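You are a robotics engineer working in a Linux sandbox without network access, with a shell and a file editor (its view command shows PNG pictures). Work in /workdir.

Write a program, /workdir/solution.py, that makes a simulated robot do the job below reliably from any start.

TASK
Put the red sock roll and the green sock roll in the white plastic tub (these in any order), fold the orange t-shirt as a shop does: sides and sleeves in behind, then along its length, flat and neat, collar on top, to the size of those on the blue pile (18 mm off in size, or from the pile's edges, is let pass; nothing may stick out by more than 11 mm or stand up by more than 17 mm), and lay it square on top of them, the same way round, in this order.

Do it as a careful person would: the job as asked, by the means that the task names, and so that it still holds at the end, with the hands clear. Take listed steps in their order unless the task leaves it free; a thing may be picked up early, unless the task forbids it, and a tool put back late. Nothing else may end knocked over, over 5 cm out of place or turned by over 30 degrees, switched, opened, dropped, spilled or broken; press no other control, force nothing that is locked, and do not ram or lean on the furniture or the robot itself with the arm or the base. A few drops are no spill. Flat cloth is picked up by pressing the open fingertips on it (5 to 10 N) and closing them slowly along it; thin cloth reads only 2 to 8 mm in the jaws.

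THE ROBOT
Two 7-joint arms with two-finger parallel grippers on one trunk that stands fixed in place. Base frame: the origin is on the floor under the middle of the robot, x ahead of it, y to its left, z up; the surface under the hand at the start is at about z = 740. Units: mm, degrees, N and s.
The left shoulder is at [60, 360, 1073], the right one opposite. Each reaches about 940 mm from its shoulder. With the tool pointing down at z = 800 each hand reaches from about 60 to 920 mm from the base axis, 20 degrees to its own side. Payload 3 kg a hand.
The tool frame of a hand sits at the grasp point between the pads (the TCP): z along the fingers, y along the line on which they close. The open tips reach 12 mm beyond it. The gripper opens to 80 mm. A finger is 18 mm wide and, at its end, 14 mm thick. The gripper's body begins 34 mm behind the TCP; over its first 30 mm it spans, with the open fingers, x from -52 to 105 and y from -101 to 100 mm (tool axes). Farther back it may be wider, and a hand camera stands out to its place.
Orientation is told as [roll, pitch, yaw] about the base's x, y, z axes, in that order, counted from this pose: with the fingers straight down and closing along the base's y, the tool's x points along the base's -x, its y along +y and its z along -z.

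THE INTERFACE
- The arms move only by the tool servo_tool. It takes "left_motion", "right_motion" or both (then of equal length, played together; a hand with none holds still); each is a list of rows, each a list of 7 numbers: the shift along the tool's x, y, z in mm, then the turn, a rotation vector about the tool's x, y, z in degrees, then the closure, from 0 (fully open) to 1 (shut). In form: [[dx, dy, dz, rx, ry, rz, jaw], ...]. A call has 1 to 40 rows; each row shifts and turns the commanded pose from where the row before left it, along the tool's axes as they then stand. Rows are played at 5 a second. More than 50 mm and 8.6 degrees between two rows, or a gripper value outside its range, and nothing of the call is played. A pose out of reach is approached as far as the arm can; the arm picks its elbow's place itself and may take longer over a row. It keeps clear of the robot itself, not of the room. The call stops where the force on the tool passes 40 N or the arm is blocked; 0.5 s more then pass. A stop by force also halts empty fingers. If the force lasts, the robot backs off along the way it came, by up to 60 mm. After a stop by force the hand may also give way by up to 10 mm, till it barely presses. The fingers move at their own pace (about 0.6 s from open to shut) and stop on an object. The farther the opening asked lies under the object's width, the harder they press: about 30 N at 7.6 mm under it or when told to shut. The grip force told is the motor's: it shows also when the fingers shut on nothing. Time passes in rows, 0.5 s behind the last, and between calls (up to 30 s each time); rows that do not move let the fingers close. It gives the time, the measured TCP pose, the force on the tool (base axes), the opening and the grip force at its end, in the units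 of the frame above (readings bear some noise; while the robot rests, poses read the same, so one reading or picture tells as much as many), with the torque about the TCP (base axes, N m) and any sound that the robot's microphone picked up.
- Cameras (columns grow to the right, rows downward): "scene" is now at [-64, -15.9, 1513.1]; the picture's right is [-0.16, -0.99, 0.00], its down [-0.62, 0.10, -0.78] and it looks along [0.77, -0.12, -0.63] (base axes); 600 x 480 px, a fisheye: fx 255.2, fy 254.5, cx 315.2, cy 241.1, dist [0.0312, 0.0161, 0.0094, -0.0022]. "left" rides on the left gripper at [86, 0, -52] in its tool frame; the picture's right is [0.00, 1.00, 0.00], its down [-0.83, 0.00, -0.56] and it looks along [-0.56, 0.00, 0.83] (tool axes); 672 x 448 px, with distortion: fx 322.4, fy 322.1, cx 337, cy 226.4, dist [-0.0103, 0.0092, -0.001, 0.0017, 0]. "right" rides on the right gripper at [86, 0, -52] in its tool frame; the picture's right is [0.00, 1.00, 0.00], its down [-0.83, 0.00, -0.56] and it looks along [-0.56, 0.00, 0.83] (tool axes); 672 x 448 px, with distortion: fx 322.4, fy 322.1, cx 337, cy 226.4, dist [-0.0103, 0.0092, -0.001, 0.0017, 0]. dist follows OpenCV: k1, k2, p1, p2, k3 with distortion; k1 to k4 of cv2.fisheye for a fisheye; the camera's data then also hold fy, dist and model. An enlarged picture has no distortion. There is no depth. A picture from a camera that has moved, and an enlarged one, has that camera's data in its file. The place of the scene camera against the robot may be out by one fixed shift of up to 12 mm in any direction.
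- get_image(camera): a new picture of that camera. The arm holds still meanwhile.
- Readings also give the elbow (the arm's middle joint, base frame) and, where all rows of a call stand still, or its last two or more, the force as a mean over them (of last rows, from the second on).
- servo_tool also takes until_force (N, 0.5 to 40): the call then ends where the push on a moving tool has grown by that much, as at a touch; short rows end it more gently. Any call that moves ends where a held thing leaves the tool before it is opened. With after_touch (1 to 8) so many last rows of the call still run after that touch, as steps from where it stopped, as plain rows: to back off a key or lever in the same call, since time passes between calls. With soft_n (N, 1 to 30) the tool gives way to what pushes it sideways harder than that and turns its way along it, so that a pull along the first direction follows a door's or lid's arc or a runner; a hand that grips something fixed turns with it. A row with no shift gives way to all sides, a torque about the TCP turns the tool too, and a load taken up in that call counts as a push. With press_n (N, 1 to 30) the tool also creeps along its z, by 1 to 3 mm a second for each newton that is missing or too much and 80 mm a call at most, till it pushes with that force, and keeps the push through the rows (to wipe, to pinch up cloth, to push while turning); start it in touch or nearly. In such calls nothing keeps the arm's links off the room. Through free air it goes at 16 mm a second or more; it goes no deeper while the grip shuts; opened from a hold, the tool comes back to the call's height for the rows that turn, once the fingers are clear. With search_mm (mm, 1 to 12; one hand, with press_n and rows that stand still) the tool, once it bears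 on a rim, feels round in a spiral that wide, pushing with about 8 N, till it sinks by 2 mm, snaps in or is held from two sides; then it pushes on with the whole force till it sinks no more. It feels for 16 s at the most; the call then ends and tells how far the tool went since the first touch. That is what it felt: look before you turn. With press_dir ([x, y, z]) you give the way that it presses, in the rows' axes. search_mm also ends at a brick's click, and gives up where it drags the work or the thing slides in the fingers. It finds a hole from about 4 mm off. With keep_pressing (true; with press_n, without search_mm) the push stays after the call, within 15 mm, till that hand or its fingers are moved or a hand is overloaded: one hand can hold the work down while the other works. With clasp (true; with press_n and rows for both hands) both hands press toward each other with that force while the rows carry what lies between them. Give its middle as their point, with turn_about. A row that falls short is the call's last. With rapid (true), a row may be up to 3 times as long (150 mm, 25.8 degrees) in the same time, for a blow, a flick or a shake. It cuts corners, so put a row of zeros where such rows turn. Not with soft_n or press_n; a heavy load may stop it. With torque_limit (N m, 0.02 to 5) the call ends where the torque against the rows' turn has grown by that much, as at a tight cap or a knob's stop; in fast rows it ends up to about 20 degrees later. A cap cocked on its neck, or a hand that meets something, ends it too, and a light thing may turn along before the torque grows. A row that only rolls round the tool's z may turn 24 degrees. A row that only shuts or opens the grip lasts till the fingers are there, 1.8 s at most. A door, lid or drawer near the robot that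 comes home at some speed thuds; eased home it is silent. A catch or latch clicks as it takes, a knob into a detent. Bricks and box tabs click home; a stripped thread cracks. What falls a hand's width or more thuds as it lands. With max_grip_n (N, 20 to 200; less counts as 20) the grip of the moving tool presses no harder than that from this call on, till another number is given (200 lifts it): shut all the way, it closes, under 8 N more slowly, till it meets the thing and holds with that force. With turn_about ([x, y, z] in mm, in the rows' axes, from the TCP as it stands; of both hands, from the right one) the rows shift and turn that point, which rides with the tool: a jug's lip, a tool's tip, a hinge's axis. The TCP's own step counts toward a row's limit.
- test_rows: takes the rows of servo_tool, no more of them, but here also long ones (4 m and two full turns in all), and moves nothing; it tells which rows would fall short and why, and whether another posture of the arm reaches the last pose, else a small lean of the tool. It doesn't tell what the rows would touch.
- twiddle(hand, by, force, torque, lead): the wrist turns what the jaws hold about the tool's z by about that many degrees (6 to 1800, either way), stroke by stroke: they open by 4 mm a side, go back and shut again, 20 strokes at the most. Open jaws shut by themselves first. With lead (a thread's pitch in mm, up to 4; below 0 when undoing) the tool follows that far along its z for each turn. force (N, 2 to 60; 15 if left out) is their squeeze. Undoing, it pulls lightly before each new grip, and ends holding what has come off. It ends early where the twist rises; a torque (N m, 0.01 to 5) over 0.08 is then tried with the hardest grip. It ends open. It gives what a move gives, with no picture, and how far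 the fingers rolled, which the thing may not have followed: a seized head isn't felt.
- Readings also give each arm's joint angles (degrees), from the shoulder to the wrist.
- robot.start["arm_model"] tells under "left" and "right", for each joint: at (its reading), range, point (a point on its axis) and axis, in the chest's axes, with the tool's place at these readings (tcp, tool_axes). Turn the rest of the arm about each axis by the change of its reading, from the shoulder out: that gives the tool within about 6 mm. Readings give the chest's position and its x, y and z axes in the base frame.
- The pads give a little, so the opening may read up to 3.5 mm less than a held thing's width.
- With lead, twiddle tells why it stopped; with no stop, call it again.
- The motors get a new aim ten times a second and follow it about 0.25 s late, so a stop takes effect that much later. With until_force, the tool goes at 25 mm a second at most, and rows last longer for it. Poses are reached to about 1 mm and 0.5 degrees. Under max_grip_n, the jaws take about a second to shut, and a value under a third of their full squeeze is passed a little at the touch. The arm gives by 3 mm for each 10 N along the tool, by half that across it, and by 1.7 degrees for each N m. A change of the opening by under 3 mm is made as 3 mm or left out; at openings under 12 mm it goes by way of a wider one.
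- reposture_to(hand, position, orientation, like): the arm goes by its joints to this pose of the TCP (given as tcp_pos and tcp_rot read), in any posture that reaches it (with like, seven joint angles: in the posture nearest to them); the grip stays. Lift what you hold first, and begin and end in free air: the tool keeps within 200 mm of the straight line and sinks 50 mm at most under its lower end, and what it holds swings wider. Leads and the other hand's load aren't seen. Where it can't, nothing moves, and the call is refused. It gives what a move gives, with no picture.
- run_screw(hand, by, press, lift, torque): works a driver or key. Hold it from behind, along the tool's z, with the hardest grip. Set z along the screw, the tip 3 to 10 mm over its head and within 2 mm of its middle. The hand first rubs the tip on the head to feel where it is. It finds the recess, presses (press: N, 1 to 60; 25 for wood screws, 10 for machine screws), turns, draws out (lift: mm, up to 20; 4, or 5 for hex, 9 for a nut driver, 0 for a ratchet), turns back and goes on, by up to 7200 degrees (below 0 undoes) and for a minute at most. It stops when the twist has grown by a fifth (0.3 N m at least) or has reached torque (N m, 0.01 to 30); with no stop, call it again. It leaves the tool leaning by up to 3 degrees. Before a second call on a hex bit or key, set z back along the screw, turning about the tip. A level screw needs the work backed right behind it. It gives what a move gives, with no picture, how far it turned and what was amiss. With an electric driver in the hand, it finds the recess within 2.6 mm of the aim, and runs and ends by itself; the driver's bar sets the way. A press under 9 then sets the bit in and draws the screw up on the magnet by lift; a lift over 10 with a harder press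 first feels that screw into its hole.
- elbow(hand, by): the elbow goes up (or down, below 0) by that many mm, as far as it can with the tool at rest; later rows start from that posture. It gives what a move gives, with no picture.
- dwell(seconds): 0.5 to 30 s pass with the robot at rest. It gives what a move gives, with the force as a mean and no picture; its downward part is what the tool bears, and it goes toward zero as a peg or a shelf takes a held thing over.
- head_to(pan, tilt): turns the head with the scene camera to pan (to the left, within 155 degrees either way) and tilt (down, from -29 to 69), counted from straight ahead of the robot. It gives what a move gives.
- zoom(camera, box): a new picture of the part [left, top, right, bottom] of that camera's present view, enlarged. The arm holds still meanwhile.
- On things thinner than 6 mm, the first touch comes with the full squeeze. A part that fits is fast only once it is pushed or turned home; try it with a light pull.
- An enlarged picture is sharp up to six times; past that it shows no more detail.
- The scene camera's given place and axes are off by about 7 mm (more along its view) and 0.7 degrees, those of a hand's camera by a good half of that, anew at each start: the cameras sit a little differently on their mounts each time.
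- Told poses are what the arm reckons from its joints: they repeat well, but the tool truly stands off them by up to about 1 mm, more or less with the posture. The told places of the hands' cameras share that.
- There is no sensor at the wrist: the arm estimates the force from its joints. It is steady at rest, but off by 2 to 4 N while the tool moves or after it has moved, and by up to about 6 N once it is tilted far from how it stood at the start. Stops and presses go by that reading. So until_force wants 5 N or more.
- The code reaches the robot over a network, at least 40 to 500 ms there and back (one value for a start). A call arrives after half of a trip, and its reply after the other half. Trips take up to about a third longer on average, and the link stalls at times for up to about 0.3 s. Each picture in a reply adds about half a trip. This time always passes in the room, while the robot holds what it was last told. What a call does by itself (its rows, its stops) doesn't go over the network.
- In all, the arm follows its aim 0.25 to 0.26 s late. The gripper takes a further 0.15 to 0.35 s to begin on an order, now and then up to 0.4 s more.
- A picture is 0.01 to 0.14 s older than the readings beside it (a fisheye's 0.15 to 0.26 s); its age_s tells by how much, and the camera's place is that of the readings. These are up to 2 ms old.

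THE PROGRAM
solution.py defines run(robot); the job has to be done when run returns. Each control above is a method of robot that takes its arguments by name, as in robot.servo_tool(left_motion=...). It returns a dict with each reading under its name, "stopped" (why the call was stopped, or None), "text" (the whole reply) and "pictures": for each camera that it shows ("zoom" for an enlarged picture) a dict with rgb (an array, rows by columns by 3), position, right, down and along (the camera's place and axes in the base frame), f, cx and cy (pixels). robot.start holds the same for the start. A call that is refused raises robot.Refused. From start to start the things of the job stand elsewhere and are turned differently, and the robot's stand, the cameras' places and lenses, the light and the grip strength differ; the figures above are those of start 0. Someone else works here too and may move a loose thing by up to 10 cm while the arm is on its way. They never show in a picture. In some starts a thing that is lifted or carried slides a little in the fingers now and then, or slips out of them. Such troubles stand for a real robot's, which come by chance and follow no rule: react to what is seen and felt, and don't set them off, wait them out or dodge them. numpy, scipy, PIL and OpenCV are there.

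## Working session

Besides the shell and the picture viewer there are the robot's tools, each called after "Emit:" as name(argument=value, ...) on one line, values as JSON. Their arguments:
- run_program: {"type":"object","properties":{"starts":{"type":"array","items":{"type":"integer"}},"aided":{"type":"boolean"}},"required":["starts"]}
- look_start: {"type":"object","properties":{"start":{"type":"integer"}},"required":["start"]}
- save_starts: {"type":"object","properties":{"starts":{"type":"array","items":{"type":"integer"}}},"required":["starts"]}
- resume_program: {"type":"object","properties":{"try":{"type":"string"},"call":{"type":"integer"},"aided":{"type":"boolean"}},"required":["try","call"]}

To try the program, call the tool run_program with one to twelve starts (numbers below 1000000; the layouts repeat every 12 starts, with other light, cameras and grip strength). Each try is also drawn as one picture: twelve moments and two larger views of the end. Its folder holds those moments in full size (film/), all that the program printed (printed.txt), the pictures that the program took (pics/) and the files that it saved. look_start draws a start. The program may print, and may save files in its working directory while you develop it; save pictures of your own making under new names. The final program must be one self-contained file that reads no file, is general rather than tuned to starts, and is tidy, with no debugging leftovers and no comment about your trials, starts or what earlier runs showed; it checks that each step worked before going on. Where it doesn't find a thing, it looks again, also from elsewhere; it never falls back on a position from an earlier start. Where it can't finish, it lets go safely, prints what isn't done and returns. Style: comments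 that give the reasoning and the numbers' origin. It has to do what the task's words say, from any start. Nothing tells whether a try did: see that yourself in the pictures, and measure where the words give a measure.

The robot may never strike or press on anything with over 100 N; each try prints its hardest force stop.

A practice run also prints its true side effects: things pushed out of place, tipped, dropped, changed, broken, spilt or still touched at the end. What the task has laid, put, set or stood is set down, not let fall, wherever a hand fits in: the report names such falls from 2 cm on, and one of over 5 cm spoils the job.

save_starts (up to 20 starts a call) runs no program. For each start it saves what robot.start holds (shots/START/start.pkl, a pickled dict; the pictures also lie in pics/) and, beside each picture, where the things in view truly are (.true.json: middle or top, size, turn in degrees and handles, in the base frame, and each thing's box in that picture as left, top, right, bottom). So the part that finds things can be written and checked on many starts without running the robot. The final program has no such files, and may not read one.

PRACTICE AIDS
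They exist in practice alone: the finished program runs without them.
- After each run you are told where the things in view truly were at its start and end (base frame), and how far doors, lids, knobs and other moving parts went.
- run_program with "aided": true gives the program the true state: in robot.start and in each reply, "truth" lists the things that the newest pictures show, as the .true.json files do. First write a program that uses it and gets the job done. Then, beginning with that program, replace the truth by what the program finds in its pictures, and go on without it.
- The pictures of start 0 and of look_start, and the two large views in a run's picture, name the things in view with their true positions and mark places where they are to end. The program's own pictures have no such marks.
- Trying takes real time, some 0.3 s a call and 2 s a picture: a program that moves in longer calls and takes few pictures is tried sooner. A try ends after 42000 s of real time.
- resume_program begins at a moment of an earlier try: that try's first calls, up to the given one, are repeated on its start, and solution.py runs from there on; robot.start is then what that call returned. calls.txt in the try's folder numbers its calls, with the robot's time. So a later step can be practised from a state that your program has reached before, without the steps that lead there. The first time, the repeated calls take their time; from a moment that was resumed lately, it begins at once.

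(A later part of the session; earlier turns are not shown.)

View /workdir/view/a.png

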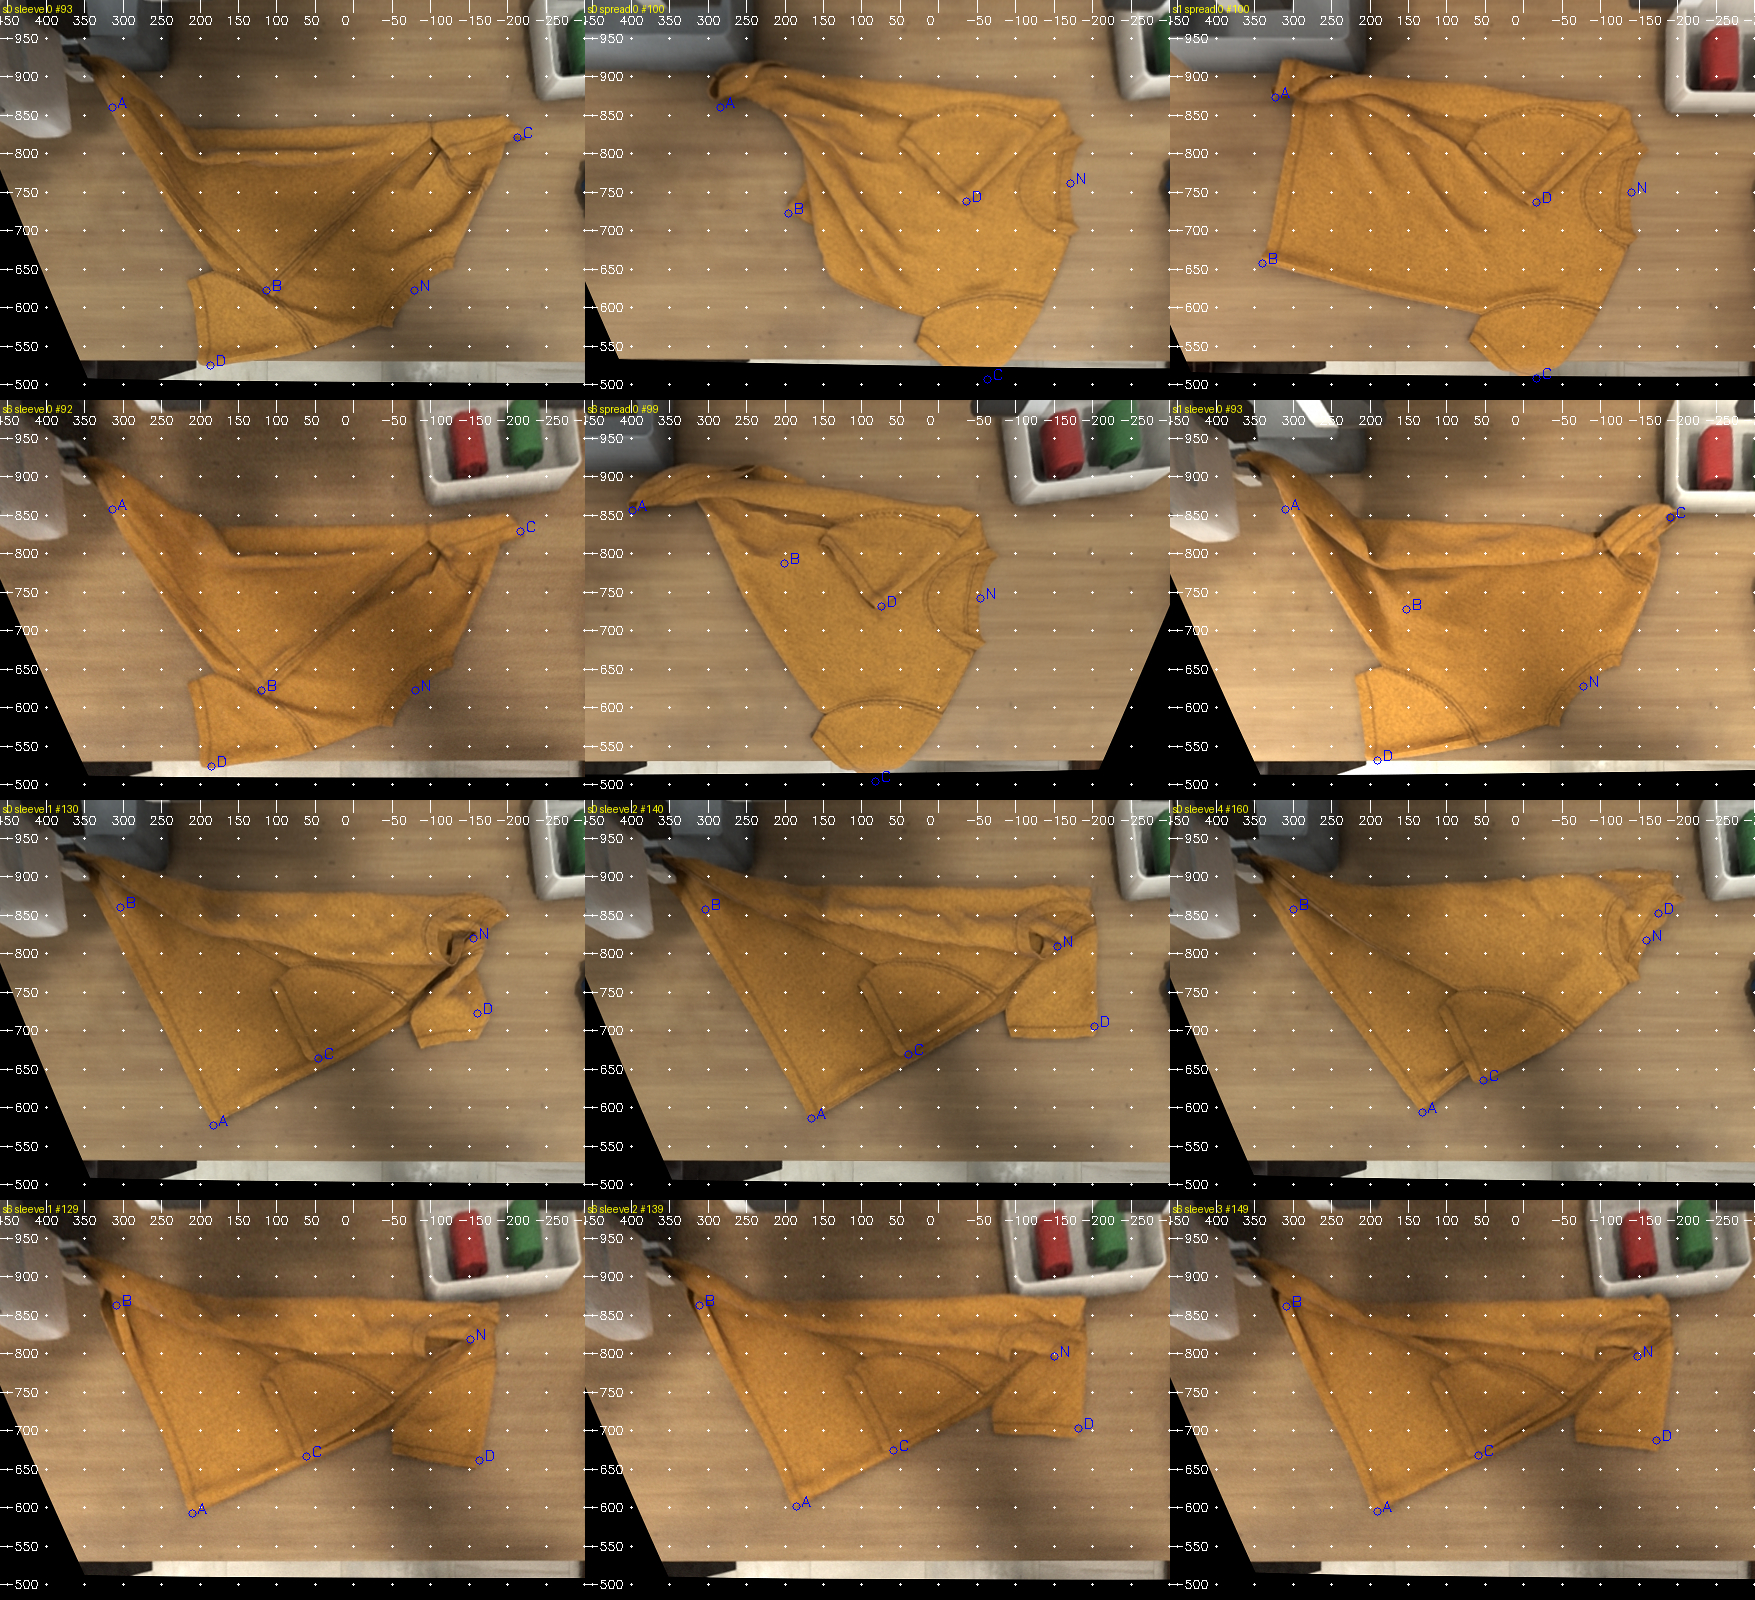

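```bash
cd /workdir; ls src; grep -ln "brush\|def pat" src/*.py src_v*/*.py
```

```text
a_head.py
b_arms.py
base0.py
c_vision.py
d_cell.py
e_socks.py
f_outline.py
g_cloth.py
h_open.py
i_fold.py
j_run.py
spy.py
starts.py
state.py
x1.py
x10.py
x11.py
x12.py
x13.py
x14.py
x15.py
x16.py
x17.py
x18.py
x19.py
x2.py
x3.py
x4.py
x5.py
x6.py
x7.py
x8.py
x9.py
src/c_vision.py
src/f_outline.py
src/x16.py
src_v1/c_vision.py
src_v10/c_vision.py
src_v10/f_outline.py
src_v10/x16.py
src_v2/c_vision.py
src_v2/f_outline.py
src_v3/c_vision.py
src_v3/f_outline.py
src_v4/c_vision.py
src_v4/f_outline.py
src_v5/c_vision.py
src_v5/f_outline.py
src_v6/c_vision.py
src_v6/f_outline.py
src_v7/c_vision.py
src_v7/f_outline.py
src_v8/c_vision.py
src_v8/f_outline.py
src_v9/c_vision.py
src_v9/f_outline.py
```

```bash
cd /workdir && cat src/b_arms.py src/j_run.py
```

```text
# ---------------------------------------------------------------- arms
# A pose is [x, y, z, yaw, lean x, lean y, opening]. The place is that between the finger tips.
# The fingers point down, are turned by yaw about the vertical, and their tips are then swung by
# the lean (degrees) toward that flat direction. Unlike a rotation matrix this keeps count of
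# which way round the wrist is wound. The camera is on the side opposite to heading(yaw).

DOWN = np.diag([-1.0, 1.0, -1.0])             # tool axes with the fingers down and yaw 0
ROW_SHIFT, ROW_TURN = 47.0, 8.3               # just under the limits of a row, 50 mm and 8.6 degrees
# From the arm model: the wrist centre lies 219 mm behind the tips and 88 mm to the side, and is
# 719 mm from the shoulder with the elbow straight. The margin keeps the elbow a little bent.
WRIST_BACK, WRIST_ASIDE, WRIST_REACH = 219.0, 88.0, 706.0


def shoulder(hand):
    return np.array([60.0, 360.0 * SIDE[hand], 1073.0])


def pose(xy, z, yaw=0.0, opening=OPEN, lean=(0.0, 0.0)):
    return np.array([xy[0], xy[1], z, yaw, lean[0], lean[1], opening], float)


def changed(p, xy=None, z=None, yaw=None, opening=None, lean=None):
    """A copy of pose p with the named parts replaced."""
    return pose(p[:2] if xy is None else xy, p[2] if z is None else z, p[3] if yaw is None else yaw,
                p[6] if opening is None else opening, p[4:6] if lean is None else lean)


def swing(lean):
    return Rotation.from_rotvec([lean[1], -lean[0], 0.0], degrees=True).as_matrix()


def tool_axes(p):
    return swing(p[4:6]) @ Rotation.from_euler("z", p[3], degrees=True).as_matrix() @ DOWN


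def tcp(p):
    return p[:3] - TIPS * tool_axes(p)[:, 2]


def drawn_back(p, distance):
    """Pose p, drawn back along its fingers."""
    return np.r_[p[:3] - distance * tool_axes(p)[:, 2], p[3:]]


def touching(p, level=TABLE):
    """Pose p at the height at which the lowest corner of its fingers, 18 by 14 mm, meets the level."""
    axes = tool_axes(p)
    return changed(p, z=level + 9 * abs(axes[2, 0]) + (p[6] / 2 + 14) * abs(axes[2, 1]))


def wrist_distance(hand, p):
    along = tool_axes(p)[:, 2]
    out = p[:3] - WRIST_BACK * along - shoulder(hand)
    return np.linalg.norm(out - WRIST_ASIDE * unit(out - (out @ along) * along))


def reachable(hand, p, front=0.0):
    """Pose p, leaned away from the shoulder as the arm's length needs.

    It is raised if the gripper's body would then touch the table, which begins at x = front.
    """
    away = unit(p[:2] - shoulder(hand)[:2])
    for extra in range(71):
        q = changed(p, lean=p[4:6] + extra * away)
        if wrist_distance(hand, q) <= WRIST_REACH:
            body = body_points(q)
            return changed(q, z=q[2] + TABLE + 4 - body[body[:, 0] > front - 25, 2].min(initial=TABLE + 4))
    raise Trouble("the %s hand cannot reach %s" % (hand, np.round(p[:3])))


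def yaw_fits(hand, xy, yaw):
    """The last joint turns 209 degrees one way and 119 the other, counted from the arm's plane."""
    turn = (yaw - bearing(np.asarray(xy) - shoulder(hand)[:2])) * SIDE[hand]
    return -197.0 < turn < 107.0


# The underside of the gripper's body and of its camera, in the tool's axes.
BODY = np.array([(x, y, -34.0) for x in (-34, 0, 34) for y in np.linspace(-101, 101, 9)]
                + [(-52, y, -50.0) for y in (-40, 0, 40)]
                + [(x, y, -34.0) for x in (65, 85, 105) for y in (-25, 0, 25)])


def body_points(p):
    return tcp(p) + BODY @ tool_axes(p).T


def clearance(p, boxes):
    """Least distance of the hand, but for its tips, from the table and from the boxes on it."""
    fingers = [(x, s * (p[6] / 2 + d), z) for x in (-10, 10) for s in (-1, 1) for d, z in ((16, 0.0), (32, -22.0))]
    points = tcp(p) + np.vstack([BODY, fingers]) @ tool_axes(p).T
    least = points[:, 2].min() - TABLE
    for box in boxes:
        least = min(least, np.maximum(box.gap(points), points[:, 2] - box.top).min())
    return least


class Arms:
    """Moves both hands through poses given in the base frame."""

    def __init__(self, robot):
        self.robot = robot
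        self.now = robot.start
        self.front = 0.0                      # x of the table's front edge, once it is known
        self.yaw = {h: 0.0 for h in HANDS}
        self.opening = {h: min(self.width(h), OPEN) for h in HANDS}

    def width(self, hand):
        return self.now[hand + "_width"]

    def force(self, hand):
        return np.array(self.now[hand + "_ft_force"], float)

    def holds(self, hand):
        """Cloth reads 2 to 8 mm in shut jaws, empty ones read 0."""
        return self.opening[hand] == SHUT and self.width(hand) > 0.8

    def at(self, hand):
        """The measured pose, with the opening last asked for."""
        axes = Rotation.from_euler("xyz", self.now[hand + "_tcp_rot"], degrees=True).as_matrix() @ DOWN
        lean = unit(axes[:2, 2]) * np.degrees(np.arccos(np.clip(-axes[2, 2], -1, 1)))
        yaw = bearing((swing(lean).T @ axes @ DOWN)[:2, 0])
        yaw = self.yaw[hand] + wrap(yaw - self.yaw[hand])
        return np.array([*(self.now[hand + "_tcp_pos"] + TIPS * axes[:, 2]), yaw, *lean, self.opening[hand]])

    def _rows(self, hand, poses):
        rows, last = [], self.at(hand)
        for p in poses:
            axes = tool_axes(last)
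            turn = Rotation.from_matrix(axes.T @ tool_axes(p)).as_rotvec(degrees=True)
            rows.append([float(v) for v in (*(axes.T @ (tcp(p) - tcp(last))), *turn, np.clip(1 - p[6] / OPEN, 0, 1))])
            last = p
        return rows

    def _leg(self, begin, end, rows, speed):
        """Equal steps for all hands from one set of poses to the next, each within a row's limits."""
        for hand in begin:
            rows = max(rows, int(np.ceil(np.linalg.norm(end[hand][:3] - begin[hand][:3]) / speed)))
        while True:
            steps = {}
            for hand in begin:
                line = [begin[hand] + (end[hand] - begin[hand]) * k / rows for k in range(rows + 1)]
                steps[hand] = [line[0]] + [reachable(hand, p, self.front) for p in line[1:]]
            turn = max(np.degrees(Rotation.from_matrix(tool_axes(p).T @ tool_axes(q)).magnitude())
                       for s in steps.values() for p, q in zip(s, s[1:]))
            wound = max(abs(end[h][3] - begin[h][3]) / rows for h in begin)
            if max(turn, wound) <= ROW_TURN or rows > 60:
                return {hand: s[1:] for hand, s in steps.items()}
            rows += 1

    def go(self, *legs, **options):
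        """Play legs, each {hand: pose} with an optional "speed" (mm a row) or least number of "rows".

        A hand that a leg does not name stays where it is. Returns False if a call was cut short.
        """
        hands = [h for h in HANDS if any(h in leg for leg in legs)]
        path = {h: [] for h in hands}
        last = {h: self.at(h) for h in hands}
        for leg in legs:
            end = {h: leg.get(h, last[h]) for h in hands}
            steps = self._leg(last, end, leg.get("rows", 1), leg.get("speed", ROW_SHIFT))
            for hand in hands:
                path[hand] += steps[hand]
                last[hand] = steps[hand][-1]
        for k in range(0, len(path[hands[0]]), 40):
            part = {h: path[h][k:k + 40] for h in hands}
            try:
                self.now = self.robot.servo_tool(**{h + "_motion": self._rows(h, part[h]) for h in hands}, **options)
            except self.robot.Refused as refusal:
                raise Trouble("a move was refused: %s" % refusal) from None
            off = {h: np.linalg.norm([tcp(p) - self.now[h + "_tcp_pos"] for p in part[h]], axis=1) for h in hands}
            cut = bool(self.now["stopped"]) or "out of reach" in self.now["text"]
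            reached = int(np.argmin(sum(off.values()))) if cut else -1
            for hand in hands:
                self.yaw[hand], self.opening[hand] = part[hand][reached][3], round(part[hand][reached][6], 3)
            if cut:
                return False
        return True

    def must(self, *legs, **options):
        if not self.go(*legs, **options):
            raise Trouble("a move was cut short: %s" % (self.now["stopped"] or "out of reach"))

    def reposture(self, hand, p, like):
        """Take an empty hand through free air to pose p, in the posture nearest to those joint angles."""
        angles = Rotation.from_matrix(tool_axes(p) @ DOWN).as_euler("xyz", degrees=True)
        try:
            self.now = self.robot.reposture_to(hand=hand, position=tcp(p).tolist(), orientation=angles.tolist(), like=like)
            self.yaw[hand] = p[3]
        except self.robot.Refused:
            self.must({hand: changed(p, opening=self.opening[hand])})

    def raise_elbows(self, hands=HANDS):
        """The elbows drift from move to move. At their highest they leave the most room between the arms."""
        for hand in hands:
            self.now = self.robot.elbow(hand=hand, by=200)


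# ---------------------------------------------------------------- the job

ATTEMPTS = 4


def take_off_pile(cell):
    """If the shirt lies on the pile, lay it on the table to the left of it."""
    pile = cell.boxes["pile"]
    for _ in range(3):
        try:
            points = look(cell, "right", pile.middle[1], pile.top + 10).points
        except Trouble:
            return
        points = points[pile.gap(points) < -25]
        if len(points) * GRID ** 2 < 1000:
            return
        hand = "left" if pile.middle[1] > -150 else "right"
        spot = points[np.argmin(np.linalg.norm(points - points.mean(0), axis=1))]
        cell.rest()
        pinch(cell, plies=2, **{hand: pinch_pose(cell, hand, spot, -50.0 * SIDE[hand], slack=40.0, level=pile.top)})
        held, y = cell.arms.at(hand), max(pile.middle[1] + 420, 100.0)
        last = {hand: pose((650.0, y), TABLE + 70, held[3], SHUT)}
        # Taken by its middle, the shirt hangs less than 400 mm low.
        carry(cell, {hand: changed(held, z=TABLE + 450)}, {hand: changed(last[hand], xy=(670.0, y - 160), z=TABLE + 400)}, last, *release(last))


def fold_and_stack(cell, leeway):
    """One attempt, from the shirt lying anyhow. Its measures may be off by the leeway beyond what the task lets pass."""
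    if "basket" in cell.home:
        take_off_pile(cell)
    else:
        empty_basket(cell)
    make_room(cell)
    fold_near_side(cell, *open_out(cell, 4))
    collar = fold_in_half(cell, leeway)
    check_packet(*see_packet(cell, collar)[:2], leeway)
    bring_pile(cell, collar)
    turn_onto_pile(cell, collar)
    check_stack(cell, leeway)
    cell.return_pile("full pile", cell.home["pile"])
    check_stack(cell, 0.0)


def stack_shirt(cell):
    for left in reversed(range(ATTEMPTS)):
        try:
            # With no attempt left, a fold that is roughly right is better than none.
            return fold_and_stack(cell, 0.0 if left else 20.0)
        except Trouble as trouble:
            if not left:
                raise
            print("The shirt is taken up again:", trouble)
            let_go(cell)


def put_back(cell):
    """Return what was pushed aside. The task lets 50 mm and 30 degrees pass."""
    def astray(name):
        box, home = cell.boxes[name], cell.home.get(name, cell.boxes[name])
        return np.linalg.norm(box.middle - home.middle) > 38 or abs(wrap(box.turn - home.turn)) > 20

    if astray("basket"):
        cell.move_basket(cell.home["basket"], 28.0)
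    if astray("pile"):
        cell.return_pile("full pile", cell.home["pile"])
    for name in ("basket", "pile"):
        if astray(name):
            raise Trouble("the %s is out of place" % name)


def check_socks(cell):
    if len(socks_in_tub(cell, over_tub(cell, "right", OPEN))) < len(SOCKS):
        put_socks_away(cell)


def run(robot):
    cell = Cell(robot)
    try:
        cell.survey()
    except Trouble as trouble:
        print("Nothing is done:", trouble)
        return
    for step, undone in ((put_socks_away, "The sock rolls are not both in the tub"),
                         (stack_shirt, "The shirt does not lie neatly folded on the pile"),
                         (put_back, "What was pushed aside is not all back"),
                         (check_socks, "The sock rolls are not both seen in the tub at the end")):
        try:
            step(cell)
            cell.rest()
        except (Trouble, Lost) as trouble:
            print("%s: %s" % (undone, trouble))
            try:
                let_go(cell)
            except Trouble:
                cell.arms.go({h: changed(cell.arms.at(h), opening=OPEN) for h in HANDS})
```

```bash
cd /workdir && grep -n "pat\|brush\|stroke" -i src/x16.py src/x15.py src/x13.py src/x10.py | head -30; sed -n '/^def pat/,/^$/p' src/x16.py; cat src/d_cell.py
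```

```text
src/x16.py:23:def pat(cell, xy, level):
src/x16.py:30:def brush(cell, box, level):
src/x16.py:59:    global STROKE, NOSE_LIFT, BASKET_RISE, NOSE_PINCH, ARCH
src/x16.py:61:    STROKE = (25.0, 40.0)[n // 3 % 2]; NOSE_LIFT = (100.0, 130.0, 160.0)[n % 3]; BASKET_RISE = (0.0, 6.0)[n % 2]; ARCH = (180.0, 195.0)[n // 6]
src/x16.py:62:    print("variant", n, "stroke", STROKE, "arch", ARCH, "lift", NOSE_LIFT, "basket", BASKET_RISE)
src/x16.py:72:                if k == 2: brush(cell, box, pile.top)
src/x16.py:73:                else: pat(cell, xy, pile.top)
src/x15.py:20:    global SIDE_DEPTH, SIDE_PINCH, SIDE_STROKE, ARCH, STROKE, NOSE_PINCH, NOSE_LIFT, NOSE_STROKE
src/x15.py:24:    SIDE_STROKE = (20.0, 40.0, 0.0)[n % 3]
src/x15.py:25:    STROKE = (20.0, 0.0, 40.0)[n // 2 % 3]
src/x15.py:27:    NOSE_PINCH = (26.0, 38.0)[n // 3 % 2]; NOSE_LIFT = (80.0, 120.0)[n // 2 % 2]; NOSE_STROKE = (0.0, 20.0)[n // 6]
src/x15.py:29:    print("variant", n, "side", SIDE_DEPTH, SIDE_PINCH, SIDE_STROKE, "g", STROKE, ARCH, "nose", NOSE_PINCH, NOSE_LIFT, NOSE_STROKE, hands)
src/x13.py:16:    global SHOULDER_DEPTH, SHOULDER_PINCH, ARCH, STROKE, NOSE_PINCH, NOSE_LIFT
src/x13.py:19:    SHOULDER_DEPTH, SHOULDER_PINCH = ((10.0, 38.0), (4.0, 30.0))[n % 2]; STROKE = (0.0, 22.0)[n // 2 % 2]
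src/x13.py:21:    print("variant", n, SHOULDER_DEPTH, SHOULDER_PINCH, STROKE, NOSE_PINCH, NOSE_LIFT, ARCH)
def pat(cell, xy, level):
    arms = cell.arms
    p = pose(xy, level + 14, 0.0, SHUT)
    arms.must({"right": changed(p, z=level + 90)}, {"right": changed(p, z=level + 45), "speed": 25}, {"right": p, "speed": 12})
    arms.go({"right": arms.at("right"), "rows": 6}, press_n=8.0)
    arms.go({"right": changed(p, z=level + 45), "speed": 12}, {"right": changed(p, z=level + 110)})



# ---------------------------------------------------------------- the work place

BASKET_RISE = 0.0
CLEAR = TABLE + 115                           # tips at this height pass over all that is on the table


class Cell:
    """The robot at its table: its arms, its corrected cameras and what it has found there."""

    def __init__(self, robot):
        self.robot = robot
        self.arms = Arms(robot)
        self.errors = {h: np.zeros(6) for h in HANDS}
        self.boxes = {}                       # where the things are now
        self.home = {}                        # where those were that have been pushed aside
        self.front = None                     # x of the table's front edge
        self.left_edge = np.inf               # y of its left edge
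        self.lane = None                      # y of the middle of the shirt when it lies open
        self.hem = None                       # and of its hem

    def picture(self, hand):
        raw = self.robot.get_image(camera=hand)["pictures"][hand]
        return remounted(dict(raw, hand=hand, tool=tool_axes(self.arms.at(hand))), self.errors[hand])

    def parked(self, hand):
        """High on the hand's own side, out of the other's way."""
        return pose((500.0, 540.0 * SIDE[hand]), TABLE + 290)

    def viewpoint(self, hand, y, lean=-10.0):
        """Leaned back a little at this height, the camera sees from the table's front edge to x = 930."""
        y = np.clip(y * SIDE[hand], -100.0, 540.0) * SIDE[hand]
        return pose((670.0, y), TABLE + 363, lean=(lean, 0.0))

    def travel(self, **goals):
        """Take empty hands to poses in free air, rising first where they are low."""
        here = {h: self.arms.at(h) for h in goals}
        low = {h: changed(p, z=CLEAR) for h, p in here.items() if p[2] < CLEAR - 5}
        self.arms.must(*([low] if low else []), goals)

    def rest(self):
        """Part the empty hands, each toward its own side, and park them with their wrists unwound."""
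        self.arms.go({h: changed(p, z=max(p[2], CLEAR)) for h in HANDS for p in [self.arms.at(h)]},
                     {h: changed(p, xy=(p[0], np.clip(p[1] + 130 * SIDE[h], -540, 540)), z=max(p[2], CLEAR + 50))
                      for h in HANDS for p in [self.arms.at(h)]})
        for hand in HANDS:
            self.arms.reposture(hand, self.parked(hand), [0, -5, 0, 135, 0, 50, 0])

    def view_from(self, hand, p):
        goals, other = {hand: p}, OTHER[hand]
        if abs(self.arms.at(other)[1] - p[1]) < 330 and not self.arms.holds(other):
            goals[other] = self.parked(other)
        self.travel(**goals)
        return self.picture(hand)

    def view(self, hand, y, lean=-10.0):
        return self.view_from(hand, self.viewpoint(hand, y, lean))

    def view_down(self, hand, xy, level):
        """A picture from 320 mm straight above a point. The lean keeps the fingers out of a folded shirt's way."""
        return self.view_from(hand, pose(xy + np.array([45.0, 0.0]), level + 230, lean=(-20.0, 0.0)))

    def find(self, name, hand, picture=None):
        """Look for a thing: in the picture at hand, where it was last seen, then along the table."""
        box = find_box(picture, name, self.left_edge) if picture else None
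        places = [(hand, self.boxes[name].middle[1])] if name in self.boxes else []
        places += [(h, y * SIDE[h]) for h in (hand, OTHER[hand]) for y in (330.0, 130.0, 530.0)]
        for h, y in places:
            # The middle of the view lies at x = 770 with the hand upright, and 6.4 mm farther for each degree of lean.
            x = self.boxes[name].middle[0] if name in self.boxes else 860.0 if name == "tub" else 720.0
            first = np.clip((x - 770) / 6.4, -26.0, 14.0)
            for lean in (first, first + (12 if first > 0 else -10)):
                box = box or find_box(self.view(h, y, lean), name, self.left_edge)
        if box is None:
            raise Trouble("the %s was not found" % name)
        if "pile" in name and name in self.boxes:     # its outline does not tell its collar from its sides
            box = box.turned_like(self.boxes[name].turn)
        self.boxes[name] = box
        return box

    def survey(self):
        """Calibrate both hand cameras on the bare middle of the table, then find its edges and the things."""
        pictures = []
        for hand in HANDS:
            side = SIDE[hand]
            for goal in (pose((640.0, 130.0 * side), TABLE + 358, 0.0, lean=(-10.0, 0.0)),
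                         pose((660.0, 60.0 * side), TABLE + 218, -90.0 * side),
                         pose((705.0, 40.0 * side), TABLE + 248, -180.0 * side, lean=(25.0, 0.0))):
                self.arms.must({hand: goal, OTHER[hand]: self.parked(OTHER[hand])})
                pictures.append(self.picture(hand))
        self.errors = mount_errors(pictures)
        self.front = self.arms.front = table_edges(remounted(pictures[0], self.errors["left"]))[0]
        self.travel(**{h: self.viewpoint(h, 350.0 * SIDE[h], -6.0) for h in HANDS})
        picture = self.picture("left")
        self.left_edge = table_edges(picture)[1]
        self.find("basket", "left", picture)
        self.find("pile", "right", self.picture("right"))

    def obstacles(self):
        return [self.boxes[name] for name in ("basket", "pile", "tub") if name in self.boxes]

    def push(self, name, hand, contact, places):
        """Bring the hand against a thing, move that through these places and look where it is.

        contact(box, play) is the hand's pose against the box, or that many mm short of it. Both
        open fingers bear on the thing, 94 mm apart, so that it takes the hand's turn as well.
        """
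        box = self.boxes[name]
        self.home.setdefault(name.split()[-1], box)
        start = contact(box, 18.0)
        self.travel(**{hand: changed(start, z=CLEAR)})
        if self.arms.go({hand: changed(start, z=box.top + 32), "speed": 30}, {hand: start, "speed": 14}):
            legs = [{hand: contact(place, 0.0), "speed": 22} for place in places]
            # A light thing judders as it slides, which can trip the force stop on the way.
            if not self.arms.go({hand: contact(box, 0.0), "speed": 9}, *legs) and len(legs) == 1:
                self.arms.go(*legs)
            here = self.arms.at(hand)
            self.arms.go({hand: changed(here, xy=here[:2] + (contact(places[-1], 12.0) - contact(places[-1], 0.0))[:2])})
            self.boxes[name] = places[-1]
        return self.find(name, hand)

    def move_basket(self, goal, within):
        """Push the empty basket away by its near wall, or draw it back by the inside of that wall."""
        def contact(box, play):
            # Half a finger is 9 mm. The tips reach 22 mm below the rim, so the body stays above it.
            beyond = -7 - play if way[0] > 0 else 20 + play
            return pose(box.middle + (beyond - box.length / 2) * heading(box.turn), box.top - 22 + BASKET_RISE * (1 if box is goal else -1), box.turn)

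        for _ in range(3):
            way = goal.middle - self.boxes["basket"].middle
            if np.linalg.norm(way) > within:
                self.push("basket", "left", contact, [goal])

    def push_pile(self, name, face, aside, places):
        """Push the pile by its lower shirt, which carries what lies on it.

        The face is counted in quarter turns from the fold's, and the hand bears on it that far aside.
        """
        # The folded shirts narrow toward the fold, so their sides slant by about 4 degrees.
        slant = (0, 86, 180, -86)[face % 4]
        # The lean keeps all but the tips off the upper layers. The wrist cannot wind so far that
        # the camera is always on the outside, and over the pile it needs more lean.
        flip, lean = (0, 15.0) if min(wrap(p.turn + slant) for p in places) > -45 else (180, 22.0)

        def contact(box, play):
            inward = wrap(box.turn + slant)
            xy = box.middle - ((112 if face % 2 else 124) + play) * heading(inward) + aside * across(heading(inward))
            return pose(xy, TABLE + 11, inward + flip, OPEN, lean * heading(inward))

        return self.push(name, "right", contact, places)

    def turn_pile(self, name, turn, side):
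        """Turn the pile by pushing it in arcs along the table, to the left (side 1) or right (-1).

        It follows an arc of 210 mm radius if the hand bears 40 mm off its middle. Half way the next
        face takes over. A quarter turn takes it 300 mm along, and 35 mm toward the robot on the way left.
        """
        for _ in range(4):
            box = self.boxes[name]
            if abs(turn - box.turn) < 12:
                return
            sense = np.sign(turn - box.turn)
            face = round((90 * side - box.turn - 15 * sense) / 90)
            inward = box.turn + 90 * face
            step = sense * min(abs(turn - box.turn), 50 + 4 * side + sense * (90 * side - inward))
            centre = box.middle + sense * 210 * across(heading(inward))
            self.push_pile(name, face, -sense * 40, [box.moved(centre - sense * 210 * across(heading(inward + t)), box.turn + t)
                                                     for t in np.linspace(0, step, 5)[1:]])

    def slide_pile(self, name, goal, within):
        """Push the pile until it is seen within that many mm of the box goal, and half as many degrees."""
        for _ in range(4):
            box = self.boxes[name]
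            way = goal.middle - box.middle
            if np.linalg.norm(way) < within and abs(goal.turn - box.turn) < within / 2:
                return
            # The far face is out of reach.
            face = max((k for k in range(4) if heading(box.turn + 90 * k)[0] > -0.7), key=lambda k: way @ heading(box.turn + 90 * k))
            inward = heading(goal.turn + 90 * face)
            # It takes a run to steer the pile or to turn it. What is too much is pushed back next.
            run = max(1.5 * abs(way @ across(inward)), 2.5 * abs(goal.turn - box.turn))
            extra = max(0.0, run - way @ inward) if abs(inward[1]) > 0.7 else 0.0
            self.push_pile(name, face, 0.0, [goal.moved(goal.middle + extra * inward, goal.turn)])

    def return_pile(self, name, goal):
        """Turn the pile back to the right if it has been turned, and push it to the goal."""
        self.travel(left=self.parked("left"))
        pile = self.boxes[name] = self.boxes["pile"]
        try:
            if abs(goal.turn - pile.turn) > 30:
                # The turn brings it up to 80 mm nearer to the table's edge, so it is first pushed outward.
                self.slide_pile(name, pile.moved((self.front + 162, pile.middle[1]), pile.turn), 20.0)
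            self.turn_pile(name, goal.turn, -1)
            self.slide_pile(name, goal, 25.0)
        finally:
            self.boxes["pile"] = pile.moved(self.boxes[name].middle, self.boxes[name].turn)
```

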